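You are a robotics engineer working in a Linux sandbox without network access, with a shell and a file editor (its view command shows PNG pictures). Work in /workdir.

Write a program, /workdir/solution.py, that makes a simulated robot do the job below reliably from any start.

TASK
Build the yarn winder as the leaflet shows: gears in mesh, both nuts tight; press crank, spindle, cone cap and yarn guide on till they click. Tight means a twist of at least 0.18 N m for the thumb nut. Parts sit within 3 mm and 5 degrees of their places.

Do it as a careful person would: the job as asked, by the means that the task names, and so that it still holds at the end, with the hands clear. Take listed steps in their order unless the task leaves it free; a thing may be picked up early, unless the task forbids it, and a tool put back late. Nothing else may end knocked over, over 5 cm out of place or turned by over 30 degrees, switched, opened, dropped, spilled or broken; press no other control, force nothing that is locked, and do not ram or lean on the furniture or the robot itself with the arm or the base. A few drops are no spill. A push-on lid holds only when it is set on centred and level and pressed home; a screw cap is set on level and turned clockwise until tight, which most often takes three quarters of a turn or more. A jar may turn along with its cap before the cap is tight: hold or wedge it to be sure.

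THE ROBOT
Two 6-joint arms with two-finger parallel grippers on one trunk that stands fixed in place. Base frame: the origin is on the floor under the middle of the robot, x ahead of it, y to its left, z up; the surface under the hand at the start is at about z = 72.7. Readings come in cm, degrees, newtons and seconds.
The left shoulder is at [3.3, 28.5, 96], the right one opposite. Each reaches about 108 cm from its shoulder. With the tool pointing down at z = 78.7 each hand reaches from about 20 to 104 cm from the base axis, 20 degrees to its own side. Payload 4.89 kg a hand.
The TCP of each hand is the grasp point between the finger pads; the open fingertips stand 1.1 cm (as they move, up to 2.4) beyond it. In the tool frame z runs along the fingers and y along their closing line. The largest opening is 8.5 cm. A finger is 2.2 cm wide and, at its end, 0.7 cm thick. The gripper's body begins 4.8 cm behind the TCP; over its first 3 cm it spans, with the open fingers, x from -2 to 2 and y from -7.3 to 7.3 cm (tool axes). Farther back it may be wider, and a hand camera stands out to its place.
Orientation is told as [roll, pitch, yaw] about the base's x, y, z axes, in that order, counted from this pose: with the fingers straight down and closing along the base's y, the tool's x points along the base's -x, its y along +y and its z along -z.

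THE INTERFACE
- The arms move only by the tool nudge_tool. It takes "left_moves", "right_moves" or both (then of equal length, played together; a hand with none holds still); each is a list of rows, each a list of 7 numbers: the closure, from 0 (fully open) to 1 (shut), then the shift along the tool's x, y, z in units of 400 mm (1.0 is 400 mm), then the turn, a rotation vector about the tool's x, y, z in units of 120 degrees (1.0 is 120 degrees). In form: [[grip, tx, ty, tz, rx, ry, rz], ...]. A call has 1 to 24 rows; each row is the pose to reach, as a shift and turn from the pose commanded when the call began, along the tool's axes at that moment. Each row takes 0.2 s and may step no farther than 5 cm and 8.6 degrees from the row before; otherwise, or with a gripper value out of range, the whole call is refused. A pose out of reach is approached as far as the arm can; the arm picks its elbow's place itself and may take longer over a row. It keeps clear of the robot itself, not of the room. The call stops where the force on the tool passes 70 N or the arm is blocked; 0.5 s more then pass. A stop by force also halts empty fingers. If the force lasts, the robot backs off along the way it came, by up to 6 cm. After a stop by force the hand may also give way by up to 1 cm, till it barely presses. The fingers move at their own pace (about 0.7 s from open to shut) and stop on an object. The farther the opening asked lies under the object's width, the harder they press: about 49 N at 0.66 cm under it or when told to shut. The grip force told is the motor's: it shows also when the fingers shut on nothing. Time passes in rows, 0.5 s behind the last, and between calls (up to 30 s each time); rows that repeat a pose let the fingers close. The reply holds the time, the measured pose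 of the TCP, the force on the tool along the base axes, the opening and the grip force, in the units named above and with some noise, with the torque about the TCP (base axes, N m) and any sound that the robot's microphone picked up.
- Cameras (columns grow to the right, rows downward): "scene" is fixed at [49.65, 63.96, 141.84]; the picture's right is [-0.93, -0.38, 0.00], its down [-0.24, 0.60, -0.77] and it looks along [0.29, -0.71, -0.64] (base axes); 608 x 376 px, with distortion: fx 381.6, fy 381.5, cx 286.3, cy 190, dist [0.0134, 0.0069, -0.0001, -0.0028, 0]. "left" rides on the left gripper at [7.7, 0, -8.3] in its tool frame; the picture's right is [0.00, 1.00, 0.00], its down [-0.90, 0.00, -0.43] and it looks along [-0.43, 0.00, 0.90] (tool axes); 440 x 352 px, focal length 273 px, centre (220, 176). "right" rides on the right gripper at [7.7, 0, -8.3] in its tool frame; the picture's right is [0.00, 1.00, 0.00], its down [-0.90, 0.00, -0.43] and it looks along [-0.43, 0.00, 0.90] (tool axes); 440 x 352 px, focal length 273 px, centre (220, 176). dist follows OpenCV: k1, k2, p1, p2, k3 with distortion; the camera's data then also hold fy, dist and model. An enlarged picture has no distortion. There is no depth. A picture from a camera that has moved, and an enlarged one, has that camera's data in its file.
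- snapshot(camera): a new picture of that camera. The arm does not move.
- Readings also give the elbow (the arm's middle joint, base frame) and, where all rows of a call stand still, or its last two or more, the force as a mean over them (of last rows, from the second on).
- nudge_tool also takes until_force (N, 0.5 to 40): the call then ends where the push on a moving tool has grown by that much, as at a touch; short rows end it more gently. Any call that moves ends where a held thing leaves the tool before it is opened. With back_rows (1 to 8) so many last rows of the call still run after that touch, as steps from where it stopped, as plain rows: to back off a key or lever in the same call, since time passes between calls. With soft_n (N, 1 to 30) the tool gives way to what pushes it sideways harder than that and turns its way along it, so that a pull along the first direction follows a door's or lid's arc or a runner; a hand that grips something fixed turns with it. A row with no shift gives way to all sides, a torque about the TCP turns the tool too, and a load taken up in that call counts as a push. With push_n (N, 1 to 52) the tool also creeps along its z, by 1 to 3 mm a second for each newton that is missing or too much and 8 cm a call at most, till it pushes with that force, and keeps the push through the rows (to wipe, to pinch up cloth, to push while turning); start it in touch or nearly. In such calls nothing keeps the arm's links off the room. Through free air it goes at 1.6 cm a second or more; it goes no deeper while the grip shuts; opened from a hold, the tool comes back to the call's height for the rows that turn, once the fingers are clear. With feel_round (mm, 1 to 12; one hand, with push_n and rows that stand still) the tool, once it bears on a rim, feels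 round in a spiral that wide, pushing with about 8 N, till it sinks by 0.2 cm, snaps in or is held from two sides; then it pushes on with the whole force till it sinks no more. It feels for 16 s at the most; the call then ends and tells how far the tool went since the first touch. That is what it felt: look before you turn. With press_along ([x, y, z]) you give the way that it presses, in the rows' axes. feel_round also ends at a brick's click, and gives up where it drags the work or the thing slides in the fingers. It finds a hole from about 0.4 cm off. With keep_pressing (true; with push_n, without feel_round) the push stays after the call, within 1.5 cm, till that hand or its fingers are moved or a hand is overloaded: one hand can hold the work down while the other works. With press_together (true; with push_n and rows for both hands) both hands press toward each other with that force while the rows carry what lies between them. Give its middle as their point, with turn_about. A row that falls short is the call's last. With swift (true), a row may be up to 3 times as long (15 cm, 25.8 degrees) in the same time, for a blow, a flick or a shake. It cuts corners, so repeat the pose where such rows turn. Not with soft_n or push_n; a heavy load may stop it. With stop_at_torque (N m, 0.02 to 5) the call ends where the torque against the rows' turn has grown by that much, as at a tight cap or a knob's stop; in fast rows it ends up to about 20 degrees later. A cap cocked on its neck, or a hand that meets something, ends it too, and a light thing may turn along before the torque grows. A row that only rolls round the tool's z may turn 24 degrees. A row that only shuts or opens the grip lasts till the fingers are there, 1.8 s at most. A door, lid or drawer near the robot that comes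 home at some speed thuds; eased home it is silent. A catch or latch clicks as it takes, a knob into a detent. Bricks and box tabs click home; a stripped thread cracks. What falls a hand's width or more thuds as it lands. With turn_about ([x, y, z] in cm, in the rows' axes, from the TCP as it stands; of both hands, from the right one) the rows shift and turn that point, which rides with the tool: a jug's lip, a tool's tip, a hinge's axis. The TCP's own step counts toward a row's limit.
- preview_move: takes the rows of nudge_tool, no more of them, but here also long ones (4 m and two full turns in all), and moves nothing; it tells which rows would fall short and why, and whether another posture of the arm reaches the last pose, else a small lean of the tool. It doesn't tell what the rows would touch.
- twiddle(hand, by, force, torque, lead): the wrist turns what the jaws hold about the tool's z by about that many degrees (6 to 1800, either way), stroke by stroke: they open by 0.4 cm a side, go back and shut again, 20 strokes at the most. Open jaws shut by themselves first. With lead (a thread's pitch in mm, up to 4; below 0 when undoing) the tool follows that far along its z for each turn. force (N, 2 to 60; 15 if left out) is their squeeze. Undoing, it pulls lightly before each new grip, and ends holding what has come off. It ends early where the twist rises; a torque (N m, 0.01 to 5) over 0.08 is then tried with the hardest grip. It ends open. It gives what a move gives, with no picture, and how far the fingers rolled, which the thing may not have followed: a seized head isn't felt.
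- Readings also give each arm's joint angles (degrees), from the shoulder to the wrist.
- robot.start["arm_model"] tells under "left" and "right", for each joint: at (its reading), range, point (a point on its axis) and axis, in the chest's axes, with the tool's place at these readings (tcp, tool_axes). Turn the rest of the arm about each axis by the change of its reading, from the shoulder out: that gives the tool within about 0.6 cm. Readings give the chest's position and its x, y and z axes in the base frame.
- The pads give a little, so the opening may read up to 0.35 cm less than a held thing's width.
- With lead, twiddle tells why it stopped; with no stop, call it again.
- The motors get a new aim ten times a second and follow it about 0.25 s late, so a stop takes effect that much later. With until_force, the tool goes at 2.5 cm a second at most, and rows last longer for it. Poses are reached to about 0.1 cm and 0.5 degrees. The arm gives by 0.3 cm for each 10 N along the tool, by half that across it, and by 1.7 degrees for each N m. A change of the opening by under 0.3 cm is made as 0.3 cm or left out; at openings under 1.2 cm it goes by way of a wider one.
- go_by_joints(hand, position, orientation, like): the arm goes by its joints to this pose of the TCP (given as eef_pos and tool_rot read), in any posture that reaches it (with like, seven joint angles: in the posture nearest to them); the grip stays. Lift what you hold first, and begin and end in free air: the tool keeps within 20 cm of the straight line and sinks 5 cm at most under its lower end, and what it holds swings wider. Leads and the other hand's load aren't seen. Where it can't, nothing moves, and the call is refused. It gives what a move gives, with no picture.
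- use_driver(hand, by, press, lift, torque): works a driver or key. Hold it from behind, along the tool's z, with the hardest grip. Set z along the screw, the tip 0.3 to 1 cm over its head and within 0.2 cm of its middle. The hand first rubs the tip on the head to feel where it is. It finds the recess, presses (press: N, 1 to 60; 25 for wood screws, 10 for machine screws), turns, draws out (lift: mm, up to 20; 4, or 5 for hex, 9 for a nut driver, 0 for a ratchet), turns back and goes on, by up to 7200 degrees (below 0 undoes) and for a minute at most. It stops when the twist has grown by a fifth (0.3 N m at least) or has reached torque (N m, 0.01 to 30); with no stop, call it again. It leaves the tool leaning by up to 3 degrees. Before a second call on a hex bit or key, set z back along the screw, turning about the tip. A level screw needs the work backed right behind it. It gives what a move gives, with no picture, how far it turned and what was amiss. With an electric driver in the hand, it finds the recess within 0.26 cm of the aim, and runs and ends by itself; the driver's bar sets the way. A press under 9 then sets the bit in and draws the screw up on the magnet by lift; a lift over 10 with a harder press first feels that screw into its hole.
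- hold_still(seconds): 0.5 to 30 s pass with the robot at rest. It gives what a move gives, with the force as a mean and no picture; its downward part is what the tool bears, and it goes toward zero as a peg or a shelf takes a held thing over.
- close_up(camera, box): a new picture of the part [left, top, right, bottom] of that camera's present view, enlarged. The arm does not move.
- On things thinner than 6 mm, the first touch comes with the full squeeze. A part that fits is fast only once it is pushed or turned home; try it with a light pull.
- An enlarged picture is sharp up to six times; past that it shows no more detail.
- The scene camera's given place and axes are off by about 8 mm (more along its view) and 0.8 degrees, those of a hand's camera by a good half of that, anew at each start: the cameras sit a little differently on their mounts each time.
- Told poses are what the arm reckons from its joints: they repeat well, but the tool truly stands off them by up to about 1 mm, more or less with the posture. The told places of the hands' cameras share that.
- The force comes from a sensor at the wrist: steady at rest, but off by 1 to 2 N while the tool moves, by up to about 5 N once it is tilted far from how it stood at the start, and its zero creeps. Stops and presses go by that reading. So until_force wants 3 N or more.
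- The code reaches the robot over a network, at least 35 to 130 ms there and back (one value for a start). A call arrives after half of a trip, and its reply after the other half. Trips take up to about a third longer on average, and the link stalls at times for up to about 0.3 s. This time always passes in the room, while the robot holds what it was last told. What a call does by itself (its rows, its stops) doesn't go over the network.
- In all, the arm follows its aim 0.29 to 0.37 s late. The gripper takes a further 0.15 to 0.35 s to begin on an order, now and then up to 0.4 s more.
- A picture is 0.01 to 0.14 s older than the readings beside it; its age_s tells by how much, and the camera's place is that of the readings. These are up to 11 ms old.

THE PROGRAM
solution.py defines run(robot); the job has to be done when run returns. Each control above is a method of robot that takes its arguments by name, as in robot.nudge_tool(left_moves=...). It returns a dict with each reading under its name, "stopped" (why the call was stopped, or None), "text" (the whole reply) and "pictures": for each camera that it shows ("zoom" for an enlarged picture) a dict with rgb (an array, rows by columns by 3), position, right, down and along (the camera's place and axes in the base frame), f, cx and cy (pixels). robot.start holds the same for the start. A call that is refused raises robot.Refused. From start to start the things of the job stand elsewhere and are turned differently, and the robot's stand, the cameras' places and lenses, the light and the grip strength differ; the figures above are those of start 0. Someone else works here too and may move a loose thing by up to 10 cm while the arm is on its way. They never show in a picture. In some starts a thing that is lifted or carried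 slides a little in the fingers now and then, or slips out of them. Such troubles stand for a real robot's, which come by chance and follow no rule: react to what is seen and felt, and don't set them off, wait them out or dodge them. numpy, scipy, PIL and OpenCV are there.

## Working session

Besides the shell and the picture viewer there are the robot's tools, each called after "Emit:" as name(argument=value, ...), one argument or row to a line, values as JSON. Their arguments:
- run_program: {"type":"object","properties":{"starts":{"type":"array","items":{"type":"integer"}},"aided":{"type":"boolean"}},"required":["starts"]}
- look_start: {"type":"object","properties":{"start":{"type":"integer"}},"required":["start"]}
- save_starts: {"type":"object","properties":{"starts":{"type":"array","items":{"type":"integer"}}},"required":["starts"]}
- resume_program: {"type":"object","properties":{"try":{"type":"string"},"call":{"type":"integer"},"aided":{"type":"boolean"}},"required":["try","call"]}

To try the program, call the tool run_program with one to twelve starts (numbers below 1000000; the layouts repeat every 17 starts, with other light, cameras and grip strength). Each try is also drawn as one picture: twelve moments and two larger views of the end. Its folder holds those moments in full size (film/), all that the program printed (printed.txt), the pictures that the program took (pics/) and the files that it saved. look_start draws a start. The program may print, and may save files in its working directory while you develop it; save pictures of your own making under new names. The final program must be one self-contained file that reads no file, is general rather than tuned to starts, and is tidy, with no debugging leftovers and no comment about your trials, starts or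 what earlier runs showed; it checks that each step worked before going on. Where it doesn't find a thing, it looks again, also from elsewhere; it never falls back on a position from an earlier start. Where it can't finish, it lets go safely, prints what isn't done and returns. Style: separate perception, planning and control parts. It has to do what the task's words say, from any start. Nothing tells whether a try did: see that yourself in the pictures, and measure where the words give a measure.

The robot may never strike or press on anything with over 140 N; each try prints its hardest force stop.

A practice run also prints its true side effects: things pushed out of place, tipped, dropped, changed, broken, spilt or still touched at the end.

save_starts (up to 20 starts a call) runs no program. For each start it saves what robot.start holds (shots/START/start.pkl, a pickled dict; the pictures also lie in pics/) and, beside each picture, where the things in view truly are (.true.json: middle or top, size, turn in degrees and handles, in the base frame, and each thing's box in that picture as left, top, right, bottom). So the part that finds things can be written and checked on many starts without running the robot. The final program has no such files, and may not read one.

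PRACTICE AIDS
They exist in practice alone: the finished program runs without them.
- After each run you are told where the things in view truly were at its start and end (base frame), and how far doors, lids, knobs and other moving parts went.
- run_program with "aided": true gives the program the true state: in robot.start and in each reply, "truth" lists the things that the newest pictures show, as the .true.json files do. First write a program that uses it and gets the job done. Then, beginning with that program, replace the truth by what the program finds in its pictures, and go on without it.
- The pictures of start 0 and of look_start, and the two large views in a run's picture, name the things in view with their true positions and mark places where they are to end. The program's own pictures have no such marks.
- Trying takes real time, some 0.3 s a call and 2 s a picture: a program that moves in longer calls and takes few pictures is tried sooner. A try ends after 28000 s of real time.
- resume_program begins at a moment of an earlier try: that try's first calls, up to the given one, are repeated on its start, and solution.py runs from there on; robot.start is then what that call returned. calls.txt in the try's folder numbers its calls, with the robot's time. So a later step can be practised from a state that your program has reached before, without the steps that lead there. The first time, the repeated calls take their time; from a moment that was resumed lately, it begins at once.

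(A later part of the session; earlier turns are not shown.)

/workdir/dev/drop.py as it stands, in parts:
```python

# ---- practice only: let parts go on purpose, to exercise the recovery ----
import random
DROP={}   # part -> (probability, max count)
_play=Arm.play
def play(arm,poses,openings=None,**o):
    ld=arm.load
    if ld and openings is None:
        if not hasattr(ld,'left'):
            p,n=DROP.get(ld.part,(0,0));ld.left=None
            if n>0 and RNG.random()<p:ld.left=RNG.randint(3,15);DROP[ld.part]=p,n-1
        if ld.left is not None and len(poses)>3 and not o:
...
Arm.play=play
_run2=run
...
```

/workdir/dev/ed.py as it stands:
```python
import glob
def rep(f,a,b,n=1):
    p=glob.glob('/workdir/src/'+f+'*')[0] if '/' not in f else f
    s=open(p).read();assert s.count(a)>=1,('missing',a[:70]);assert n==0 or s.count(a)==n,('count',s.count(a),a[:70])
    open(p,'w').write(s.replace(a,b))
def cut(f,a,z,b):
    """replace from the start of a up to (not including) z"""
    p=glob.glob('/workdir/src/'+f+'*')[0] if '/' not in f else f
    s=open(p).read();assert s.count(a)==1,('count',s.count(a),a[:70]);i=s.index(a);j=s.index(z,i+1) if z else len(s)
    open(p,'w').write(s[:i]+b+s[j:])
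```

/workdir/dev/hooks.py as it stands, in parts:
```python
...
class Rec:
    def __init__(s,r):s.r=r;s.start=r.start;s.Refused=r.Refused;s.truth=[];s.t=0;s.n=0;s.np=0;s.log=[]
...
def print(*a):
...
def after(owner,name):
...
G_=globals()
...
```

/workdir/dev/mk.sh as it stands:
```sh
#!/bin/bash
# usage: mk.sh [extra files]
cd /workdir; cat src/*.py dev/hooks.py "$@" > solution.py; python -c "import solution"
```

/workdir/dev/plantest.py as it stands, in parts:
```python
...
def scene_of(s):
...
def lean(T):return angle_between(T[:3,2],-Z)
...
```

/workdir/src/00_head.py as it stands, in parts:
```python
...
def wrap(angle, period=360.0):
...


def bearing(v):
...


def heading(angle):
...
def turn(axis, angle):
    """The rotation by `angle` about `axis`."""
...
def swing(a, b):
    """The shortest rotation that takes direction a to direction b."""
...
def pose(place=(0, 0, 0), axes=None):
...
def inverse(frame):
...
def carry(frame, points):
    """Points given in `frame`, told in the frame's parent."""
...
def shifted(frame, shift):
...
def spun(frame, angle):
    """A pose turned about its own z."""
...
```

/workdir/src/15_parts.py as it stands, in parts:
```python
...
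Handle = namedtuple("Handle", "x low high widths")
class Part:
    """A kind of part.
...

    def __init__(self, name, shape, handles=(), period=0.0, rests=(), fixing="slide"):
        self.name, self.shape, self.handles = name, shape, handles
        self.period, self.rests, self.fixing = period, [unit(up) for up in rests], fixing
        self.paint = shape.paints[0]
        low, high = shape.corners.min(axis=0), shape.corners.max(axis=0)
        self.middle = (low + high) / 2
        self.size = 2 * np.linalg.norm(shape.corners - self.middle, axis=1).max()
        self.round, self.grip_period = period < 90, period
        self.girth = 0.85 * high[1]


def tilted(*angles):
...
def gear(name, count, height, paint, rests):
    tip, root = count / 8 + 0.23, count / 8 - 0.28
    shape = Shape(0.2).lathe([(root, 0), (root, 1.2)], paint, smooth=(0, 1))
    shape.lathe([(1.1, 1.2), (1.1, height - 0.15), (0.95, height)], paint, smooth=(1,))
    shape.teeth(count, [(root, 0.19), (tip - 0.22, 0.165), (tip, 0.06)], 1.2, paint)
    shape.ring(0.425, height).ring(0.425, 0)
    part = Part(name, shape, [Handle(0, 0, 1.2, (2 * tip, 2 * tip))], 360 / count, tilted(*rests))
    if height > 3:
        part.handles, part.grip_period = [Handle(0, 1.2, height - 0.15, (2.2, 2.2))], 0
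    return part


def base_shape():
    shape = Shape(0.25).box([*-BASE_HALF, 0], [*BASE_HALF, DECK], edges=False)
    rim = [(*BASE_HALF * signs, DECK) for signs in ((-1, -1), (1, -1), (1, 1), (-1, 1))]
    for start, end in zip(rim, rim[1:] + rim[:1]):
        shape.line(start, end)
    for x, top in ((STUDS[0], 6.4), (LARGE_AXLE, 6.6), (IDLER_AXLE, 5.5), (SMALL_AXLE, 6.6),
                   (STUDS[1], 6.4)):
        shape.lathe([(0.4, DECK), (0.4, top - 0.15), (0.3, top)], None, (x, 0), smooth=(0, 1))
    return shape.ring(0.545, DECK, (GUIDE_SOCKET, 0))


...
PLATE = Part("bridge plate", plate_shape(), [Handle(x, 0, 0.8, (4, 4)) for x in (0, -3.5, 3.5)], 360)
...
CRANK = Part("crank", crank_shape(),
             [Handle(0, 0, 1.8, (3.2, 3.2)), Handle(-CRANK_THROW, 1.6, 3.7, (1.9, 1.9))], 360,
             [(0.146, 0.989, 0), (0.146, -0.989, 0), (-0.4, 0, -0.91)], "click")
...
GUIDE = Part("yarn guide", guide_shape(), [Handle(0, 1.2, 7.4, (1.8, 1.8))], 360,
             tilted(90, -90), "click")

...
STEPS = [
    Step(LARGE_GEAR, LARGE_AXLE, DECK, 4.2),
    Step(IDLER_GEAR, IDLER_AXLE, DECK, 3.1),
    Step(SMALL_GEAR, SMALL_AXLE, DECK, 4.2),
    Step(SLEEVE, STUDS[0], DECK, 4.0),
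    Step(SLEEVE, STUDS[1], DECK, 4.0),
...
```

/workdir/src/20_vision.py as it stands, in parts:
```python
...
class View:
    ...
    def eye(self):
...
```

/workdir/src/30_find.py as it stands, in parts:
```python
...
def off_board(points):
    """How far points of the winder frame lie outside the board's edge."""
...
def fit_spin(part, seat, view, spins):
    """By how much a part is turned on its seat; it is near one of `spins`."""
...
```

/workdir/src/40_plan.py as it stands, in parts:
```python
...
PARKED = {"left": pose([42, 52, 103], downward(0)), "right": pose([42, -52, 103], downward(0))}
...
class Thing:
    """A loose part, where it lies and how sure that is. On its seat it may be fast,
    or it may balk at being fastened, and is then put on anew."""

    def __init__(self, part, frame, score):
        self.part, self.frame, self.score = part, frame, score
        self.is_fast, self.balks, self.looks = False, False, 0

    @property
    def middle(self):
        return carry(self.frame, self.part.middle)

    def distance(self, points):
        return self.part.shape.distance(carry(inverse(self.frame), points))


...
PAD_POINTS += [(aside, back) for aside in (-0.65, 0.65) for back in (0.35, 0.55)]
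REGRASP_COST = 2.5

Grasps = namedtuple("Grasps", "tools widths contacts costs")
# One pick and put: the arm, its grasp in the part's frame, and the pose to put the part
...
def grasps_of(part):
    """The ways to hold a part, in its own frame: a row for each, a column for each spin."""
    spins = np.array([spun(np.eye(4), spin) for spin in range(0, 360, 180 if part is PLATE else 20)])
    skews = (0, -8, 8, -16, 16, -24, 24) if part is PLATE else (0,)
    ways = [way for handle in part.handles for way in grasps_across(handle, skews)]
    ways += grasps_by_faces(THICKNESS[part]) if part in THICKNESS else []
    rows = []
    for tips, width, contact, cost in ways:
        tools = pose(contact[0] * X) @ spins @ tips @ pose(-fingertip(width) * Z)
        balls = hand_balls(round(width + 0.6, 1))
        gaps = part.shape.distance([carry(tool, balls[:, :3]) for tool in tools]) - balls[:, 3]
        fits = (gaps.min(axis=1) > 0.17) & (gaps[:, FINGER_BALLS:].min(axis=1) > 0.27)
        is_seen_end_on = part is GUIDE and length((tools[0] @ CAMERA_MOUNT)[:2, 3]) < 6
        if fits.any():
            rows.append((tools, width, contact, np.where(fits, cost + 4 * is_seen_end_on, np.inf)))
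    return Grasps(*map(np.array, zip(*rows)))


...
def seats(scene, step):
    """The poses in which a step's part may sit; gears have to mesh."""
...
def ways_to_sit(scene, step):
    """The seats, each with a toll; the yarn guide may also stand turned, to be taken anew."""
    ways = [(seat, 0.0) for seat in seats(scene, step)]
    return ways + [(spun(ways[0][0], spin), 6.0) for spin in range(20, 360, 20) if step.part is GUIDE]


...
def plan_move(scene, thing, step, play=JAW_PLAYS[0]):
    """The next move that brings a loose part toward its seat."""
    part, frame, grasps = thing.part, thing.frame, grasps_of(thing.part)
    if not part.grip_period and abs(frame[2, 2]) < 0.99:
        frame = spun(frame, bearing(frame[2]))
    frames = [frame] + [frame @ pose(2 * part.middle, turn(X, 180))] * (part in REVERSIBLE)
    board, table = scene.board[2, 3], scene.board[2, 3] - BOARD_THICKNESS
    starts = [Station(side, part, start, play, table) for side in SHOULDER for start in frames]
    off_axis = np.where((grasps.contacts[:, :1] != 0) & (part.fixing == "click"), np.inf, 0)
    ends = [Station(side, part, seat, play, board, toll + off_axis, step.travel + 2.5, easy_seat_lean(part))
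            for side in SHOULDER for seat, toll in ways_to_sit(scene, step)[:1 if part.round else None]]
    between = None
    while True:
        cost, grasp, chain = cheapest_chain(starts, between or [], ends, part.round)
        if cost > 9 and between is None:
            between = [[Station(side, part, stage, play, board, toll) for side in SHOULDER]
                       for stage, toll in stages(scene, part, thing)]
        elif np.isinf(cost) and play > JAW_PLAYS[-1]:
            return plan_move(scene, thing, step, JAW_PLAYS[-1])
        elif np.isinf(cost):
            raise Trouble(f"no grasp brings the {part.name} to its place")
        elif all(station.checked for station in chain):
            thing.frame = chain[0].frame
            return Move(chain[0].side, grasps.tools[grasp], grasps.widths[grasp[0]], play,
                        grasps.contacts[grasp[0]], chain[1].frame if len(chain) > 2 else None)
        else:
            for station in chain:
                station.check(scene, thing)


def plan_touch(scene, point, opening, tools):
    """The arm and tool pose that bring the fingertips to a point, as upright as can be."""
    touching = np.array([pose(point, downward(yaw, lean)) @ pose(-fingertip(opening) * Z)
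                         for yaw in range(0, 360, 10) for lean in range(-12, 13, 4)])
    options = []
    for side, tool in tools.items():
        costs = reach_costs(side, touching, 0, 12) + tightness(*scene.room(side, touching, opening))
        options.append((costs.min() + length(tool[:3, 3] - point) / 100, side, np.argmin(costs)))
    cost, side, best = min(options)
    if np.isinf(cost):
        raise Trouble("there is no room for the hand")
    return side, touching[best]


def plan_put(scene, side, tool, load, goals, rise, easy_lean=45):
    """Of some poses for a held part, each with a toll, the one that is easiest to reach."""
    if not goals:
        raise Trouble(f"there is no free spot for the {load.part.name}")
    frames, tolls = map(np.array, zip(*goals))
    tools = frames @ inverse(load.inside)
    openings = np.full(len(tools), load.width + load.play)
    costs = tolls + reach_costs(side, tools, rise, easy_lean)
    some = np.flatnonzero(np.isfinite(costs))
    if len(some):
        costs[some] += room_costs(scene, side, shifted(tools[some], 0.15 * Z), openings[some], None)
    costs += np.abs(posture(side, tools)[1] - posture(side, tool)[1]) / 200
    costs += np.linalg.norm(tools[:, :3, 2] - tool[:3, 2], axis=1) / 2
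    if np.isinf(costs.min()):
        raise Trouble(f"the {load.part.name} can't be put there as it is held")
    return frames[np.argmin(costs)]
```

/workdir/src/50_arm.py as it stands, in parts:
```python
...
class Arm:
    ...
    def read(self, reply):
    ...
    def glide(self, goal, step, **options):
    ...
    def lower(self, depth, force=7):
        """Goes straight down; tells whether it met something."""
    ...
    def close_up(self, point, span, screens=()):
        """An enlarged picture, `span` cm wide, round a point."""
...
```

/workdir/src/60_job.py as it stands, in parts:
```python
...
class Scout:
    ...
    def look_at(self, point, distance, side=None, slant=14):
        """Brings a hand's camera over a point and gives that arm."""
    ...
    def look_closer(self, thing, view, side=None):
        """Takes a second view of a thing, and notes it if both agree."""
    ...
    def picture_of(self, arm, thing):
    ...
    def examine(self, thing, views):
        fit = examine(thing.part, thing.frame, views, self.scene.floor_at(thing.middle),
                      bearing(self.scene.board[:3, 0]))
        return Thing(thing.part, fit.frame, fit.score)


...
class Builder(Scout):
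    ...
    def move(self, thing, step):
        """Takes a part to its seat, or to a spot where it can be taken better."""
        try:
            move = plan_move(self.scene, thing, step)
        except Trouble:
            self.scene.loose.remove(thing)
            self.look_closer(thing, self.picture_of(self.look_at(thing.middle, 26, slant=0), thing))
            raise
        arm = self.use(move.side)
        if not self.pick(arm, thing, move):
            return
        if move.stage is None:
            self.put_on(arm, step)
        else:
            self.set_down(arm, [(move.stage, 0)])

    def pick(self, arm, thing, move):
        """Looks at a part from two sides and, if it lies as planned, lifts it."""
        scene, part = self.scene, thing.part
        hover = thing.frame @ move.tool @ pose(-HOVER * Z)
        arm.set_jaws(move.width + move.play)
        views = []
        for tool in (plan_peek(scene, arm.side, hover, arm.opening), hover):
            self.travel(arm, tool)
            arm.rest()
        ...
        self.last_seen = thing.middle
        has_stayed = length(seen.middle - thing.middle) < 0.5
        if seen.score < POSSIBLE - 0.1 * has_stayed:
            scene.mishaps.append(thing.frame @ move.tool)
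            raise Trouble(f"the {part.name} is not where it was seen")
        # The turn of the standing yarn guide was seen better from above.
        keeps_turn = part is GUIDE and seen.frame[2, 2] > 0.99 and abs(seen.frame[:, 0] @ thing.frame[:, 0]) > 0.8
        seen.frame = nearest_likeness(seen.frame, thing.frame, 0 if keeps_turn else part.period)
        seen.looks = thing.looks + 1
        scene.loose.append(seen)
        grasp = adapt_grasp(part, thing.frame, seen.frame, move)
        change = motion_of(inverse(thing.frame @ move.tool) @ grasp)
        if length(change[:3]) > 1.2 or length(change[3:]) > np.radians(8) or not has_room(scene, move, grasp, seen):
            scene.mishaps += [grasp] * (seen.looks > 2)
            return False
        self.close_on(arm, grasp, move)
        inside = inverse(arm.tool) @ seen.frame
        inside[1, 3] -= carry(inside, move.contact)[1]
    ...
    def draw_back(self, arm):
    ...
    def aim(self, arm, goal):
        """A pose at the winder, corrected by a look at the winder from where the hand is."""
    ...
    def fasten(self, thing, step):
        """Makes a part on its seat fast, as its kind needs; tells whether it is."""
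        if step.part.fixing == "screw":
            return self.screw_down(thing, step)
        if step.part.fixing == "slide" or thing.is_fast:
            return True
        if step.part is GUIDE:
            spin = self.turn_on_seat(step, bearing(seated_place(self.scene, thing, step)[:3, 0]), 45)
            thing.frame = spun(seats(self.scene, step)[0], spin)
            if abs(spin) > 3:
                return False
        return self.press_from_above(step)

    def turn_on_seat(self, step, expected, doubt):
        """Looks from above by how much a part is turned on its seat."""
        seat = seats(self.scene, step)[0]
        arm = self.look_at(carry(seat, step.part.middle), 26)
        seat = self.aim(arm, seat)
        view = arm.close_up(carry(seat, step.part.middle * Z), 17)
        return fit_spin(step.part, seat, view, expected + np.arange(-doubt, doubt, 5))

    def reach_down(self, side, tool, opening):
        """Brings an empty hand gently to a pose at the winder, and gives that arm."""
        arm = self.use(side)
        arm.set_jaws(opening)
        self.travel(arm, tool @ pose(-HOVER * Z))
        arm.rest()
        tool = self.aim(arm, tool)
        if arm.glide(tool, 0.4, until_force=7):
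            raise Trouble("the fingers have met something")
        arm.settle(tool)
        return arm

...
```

```bash
cd /workdir && cat > /tmp/e.py <<'EOF'
exec(open('dev/ed.py').read())
rep('15','''    def __init__(self, name, shape, handles=(), period=0.0, rests=(), fixing="slide"):''','''    def __init__(self, name, shape, handles=(), period=0.0, rests=(), fixing="slide",
                 grip_period=None):''')
rep('15','''        self.round, self.grip_period = period < 90, period
''','''        self.round = period < 90
        self.grip_period = period if grip_period is None else grip_period
''')
cut('15','    part = Part(name, shape, [Handle(0, 0, 1.2','\n\ndef base_shape','''    by_rim, by_hub = Handle(0, 0, 1.2, (2 * tip, 2 * tip)), Handle(0, 1.2, height - 0.15, (2.2, 2.2))
    if height < 3:
        return Part(name, shape, [by_rim], 360 / count, tilted(*rests))
    return Part(name, shape, [by_hub], 360 / count, tilted(*rests), grip_period=0)
''')
rep('15','''             tilted(90, -90), "click")''','''             tilted(90, -90), "click", grip_period=0)''')
rep('40','REGRASP_COST = 2.5\n','REGRASP_COST = 2.5\nSPIN_STEP = 20\n')
rep('40','''    spins = np.array([spun(np.eye(4), spin) for spin in range(0, 360, 180 if part is PLATE else 20)])
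''','''    spins = np.array([spun(np.eye(4), spin)
                      for spin in range(0, 360, 180 if part is PLATE else SPIN_STEP)])
''')
rep('40','''    return ways + [(spun(ways[0][0], spin), 6.0) for spin in range(20, 360, 20) if step.part is GUIDE]
''','''    if step.part is GUIDE:
        ways += [(spun(ways[0][0], spin), 6.0) for spin in range(SPIN_STEP, 360, SPIN_STEP)]
    return ways
''')
rep('40','frame = spun(frame, bearing(frame[2]))','frame = spun(frame, wrap(bearing(frame[2]), SPIN_STEP))')
rep('40','for lean in range(-12, 13, 4)])','for lean in range(-24, 25, 4)])')
rep('40','''def plan_put(''','''def plan_drag(scene, thing, tools):
    """For a part that no grasp fits: the arm and tool pose that bring the shut fingertips
    over it, and the shift that draws it farthest into the open."""
    handle, skin = thing.part.handles[0], carry(thing.frame, thing.part.shape.skin)
    point = carry(thing.frame, [handle.x, 0, (handle.low + handle.high) / 2])
    while thing.distance(point) < 1.3:
        point = point + 0.2 * Z
    side, tool = plan_touch(scene, point, 0, tools)

    def freedom(shift):
        shifts = np.outer([0.25, 0.5, 0.75, 1], shift)
        points = skin + shifts[:, None]
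        gaps = scene.gaps(points, without=thing, floor=False)
        gaps = np.minimum(gaps, 3 - 0.3 * off_board(carry(inverse(scene.board), points)))
        room = scene.room(side, np.array([shifted(tool, way - Z) for way in shifts]), 0, thing)
        return np.mean(gaps + 20 * np.minimum(gaps, 0)) + 10 * min(np.min(room), 0.3)

    return side, tool, max((DRAG * heading(angle) for angle in range(0, 360, 20)), key=freedom)


def plan_put(''')
rep('40','SPIN_STEP = 20\n','SPIN_STEP = 20\nDRAG = 4.0\n')
rep('60','''            self.scene.loose.remove(thing)
            self.look_closer(thing, self.picture_of(self.look_at(thing.middle, 26, slant=0), thing))
            raise
''','''            if thing.looks:
                self.drag(thing)
            self.scene.loose.remove(thing)
            self.last_seen = thing.middle
            self.look_closer(thing, self.picture_of(self.look_at(thing.middle, 26, slant=0), thing))
            raise
''')
rep('60','''    def pick(self, arm, thing, move):''','''    def drag(self, thing):
        """Draws a part into the open under the fingertips."""
        side, tool, shift = plan_drag(self.scene, thing, self.tools)
        arm = self.reach_down(side, tool, 0)
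        if arm.lower(2.2, 4):
            arm.glide(shifted(arm.tool, shift), 0.25, push_n=6)
            thing.frame = shifted(thing.frame, shift)
        self.draw_back(arm)

    def pick(self, arm, thing, move):''')
rep('60','''        return Thing(thing.part, fit.frame, fit.score)
''','''        return Thing(thing.part, fit.frame, fit.score, thing.looks + 1)
''')
rep('60','''        seen.looks = thing.looks + 1
''','')
rep('40','''    def __init__(self, part, frame, score):
        self.part, self.frame, self.score = part, frame, score
        self.is_fast, self.balks, self.looks = False, False, 0
''','''    def __init__(self, part, frame, score, looks=0):
        self.part, self.frame, self.score, self.looks = part, frame, score, looks
        self.is_fast, self.balks = False, False
''')
rep('40','''    """A loose part, where it lies and how sure that is. On its seat it may be fast,
    or it may balk at being fastened, and is then put on anew."""''','''    """A loose part: where it lies, how sure that is, and how many close looks it has had.
    On its seat it may be fast, or it may balk at being fastened, and is then put on anew."""''')
cut('60','    def turn_on_seat','    def reach_down','''    def turn_on_seat(self, step, expected, doubt):
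        """Looks from above by how much the crank or the yarn guide is turned on its seat."""
        height, span = (2, 17) if step.part is CRANK else (12.4, 5)
        seat = seats(self.scene, step)[0]
        arm = self.look_at(carry(seat, height * Z), 13 + 0.8 * span, slant=0.8 * span)
        seat = self.aim(arm, seat)
        view = arm.close_up(carry(seat, height * Z), span)
        return fit_spin(step.part, seat, view, expected + np.arange(-doubt, doubt, 5))

''')
EOF
python /tmp/e.py
cat > /tmp/gt.py <<'EOF'
__name__='x'
exec(open('dev/plantest.py').read())
rng=np.random.default_rng(int(sys.argv[1]));bad=0
for k in range(int(sys.argv[2])):
    s=rng.integers(17);sc=scene_of(s);sc.loose=[]
    sc.seated=[(st.part,pose([st.x,0,st.height])) for st in STEPS[:12]]
    while True:
        axes=turn(Z,rng.uniform(0,360))@swing(tilted(89)[0],Z)@turn(Z,rng.choice([0,180])+rng.normal(0,10))
        F=sc.board@pose([rng.uniform(14,38),rng.uniform(-6,16),.87],axes)
        if sc.gaps(carry(F,GUIDE.shape.skin),floor=False).min()>0:break
    th=Thing(GUIDE,F,1);sc.loose=[th];t0=time.time()
    try:
        m=plan_move(sc,th,STEPS[12]);r='%s lean %d %s'%(m.side,lean(th.frame@m.tool),'seat' if m.stage is None else 'stage')
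    except Trouble as e:
        try:d=plan_drag(sc,th,PARKED);r='FAIL drag %s %s'%(d[0],(d[2]@sc.board[:3,:3]).round(1))
        except Trouble as e:r='FAIL '+str(e)
    print(s,carry(inverse(sc.board),carry(F,[[0,0,0],[0,0,13]]))[:,:2].round().tolist(),r,'%.0fs'%(time.time()-t0),flush=True)
EOF
(python /tmp/gt.py 1 14 > /tmp/a.txt 2>&1 & python /tmp/gt.py 2 14 > /tmp/b.txt 2>&1; wait); cat /tmp/a.txt /tmp/b.txt
```

```text
8 [[37.0, 1.0], [24.0, 5.0]] right lean 58 seat 4s
14 [[27.0, -5.0], [21.0, 6.0]] right lean 28 seat 1s
14 [[33.0, 1.0], [46.0, 4.0]] right lean 28 seat 6s
2 [[38.0, 15.0], [38.0, 28.0]] right lean 20 stage 3s
4 [[18.0, 15.0], [20.0, 28.0]] right lean 1 stage 3s
9 [[33.0, 7.0], [46.0, 9.0]] right lean 28 seat 1s
1 [[32.0, -3.0], [25.0, 8.0]] right lean 1 stage 7s
8 [[19.0, 12.0], [13.0, 23.0]] right lean 1 stage 3s
11 [[14.0, 8.0], [27.0, 6.0]] right lean 58 seat 1s
4 [[19.0, 8.0], [13.0, 19.0]] right lean 1 stage 4s
14 [[26.0, 14.0], [13.0, 17.0]] right lean 1 stage 5s
13 [[30.0, 14.0], [41.0, 21.0]] right lean 16 stage 3s
16 [[20.0, 11.0], [10.0, 19.0]] right lean 1 stage 5s
15 [[34.0, -2.0], [27.0, 9.0]] right lean 1 stage 3s
14 [[16.0, 7.0], [20.0, -5.0]] right lean 29 seat 3s
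13 [[21.0, 8.0], [16.0, -4.0]] right lean 28 seat 5s
5 [[30.0, 3.0], [22.0, -7.0]] right lean 43 seat 4s
3 [[33.0, 1.0], [40.0, -10.0]] right lean 44 seat 3s
8 [[28.0, 13.0], [36.0, 23.0]] right lean 1 stage 3s
6 [[34.0, 5.0], [46.0, 0.0]] right lean 28 seat 1s
15 [[19.0, -4.0], [24.0, 8.0]] right lean 1 stage 7s
5 [[28.0, 11.0], [38.0, 2.0]] FAIL drag right [-3.4 -2.1  0. ] 8s
13 [[26.0, 15.0], [26.0, 28.0]] right lean 1 stage 3s
9 [[15.0, 1.0], [13.0, -12.0]] FAIL drag right [ 3.6 -1.8  0. ] 7s
11 [[23.0, 6.0], [28.0, -6.0]] right lean 28 seat 1s
0 [[36.0, 15.0], [46.0, 24.0]] right lean 34 seat 3s
4 [[32.0, -5.0], [29.0, -17.0]] right lean 29 seat 1s
14 [[36.0, 13.0], [48.0, 10.0]] right lean 28 seat 1s
```

```bash
cd /workdir && cat > /tmp/y.py <<'EOF'
DROP.update({st.part:(.35,1) for st in STEPS});DROP.update({GUIDE:(1,1),PLATE:(1,1)})
EOF
cat >> dev/hooks.py <<'EOF'
@after(G_,'plan_drag')
def _(r,scene,*a):print('  drag',r[0],r[2]@scene.board[:3,:3])
EOF
cat > dev/verdict.py <<'EOF'
import sys,glob,re
for d in sorted(glob.glob('/workdir/runs/'+sys.argv[1])):
    L=open(d+'/dbg.txt').read().splitlines();out=[]
    for l in L:
        t=l[10:].strip()
        if t.startswith(('Trying','Giving','DROP','drag','END')):
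            t=t.replace('Trying again, as the ','').replace('Trying again, as ','').replace(' has left the fingers','!').split(' [')[0]
            if out and out[-1].split(':',1)[1].startswith('DROP') and '!' in t:continue
            out.append(l[5:9].strip()+':'+t)
    print(d.split('/')[-1],'; '.join(out))
EOF
dev/mk.sh dev/drop.py /tmp/y.py
```

```text
(no output)
```

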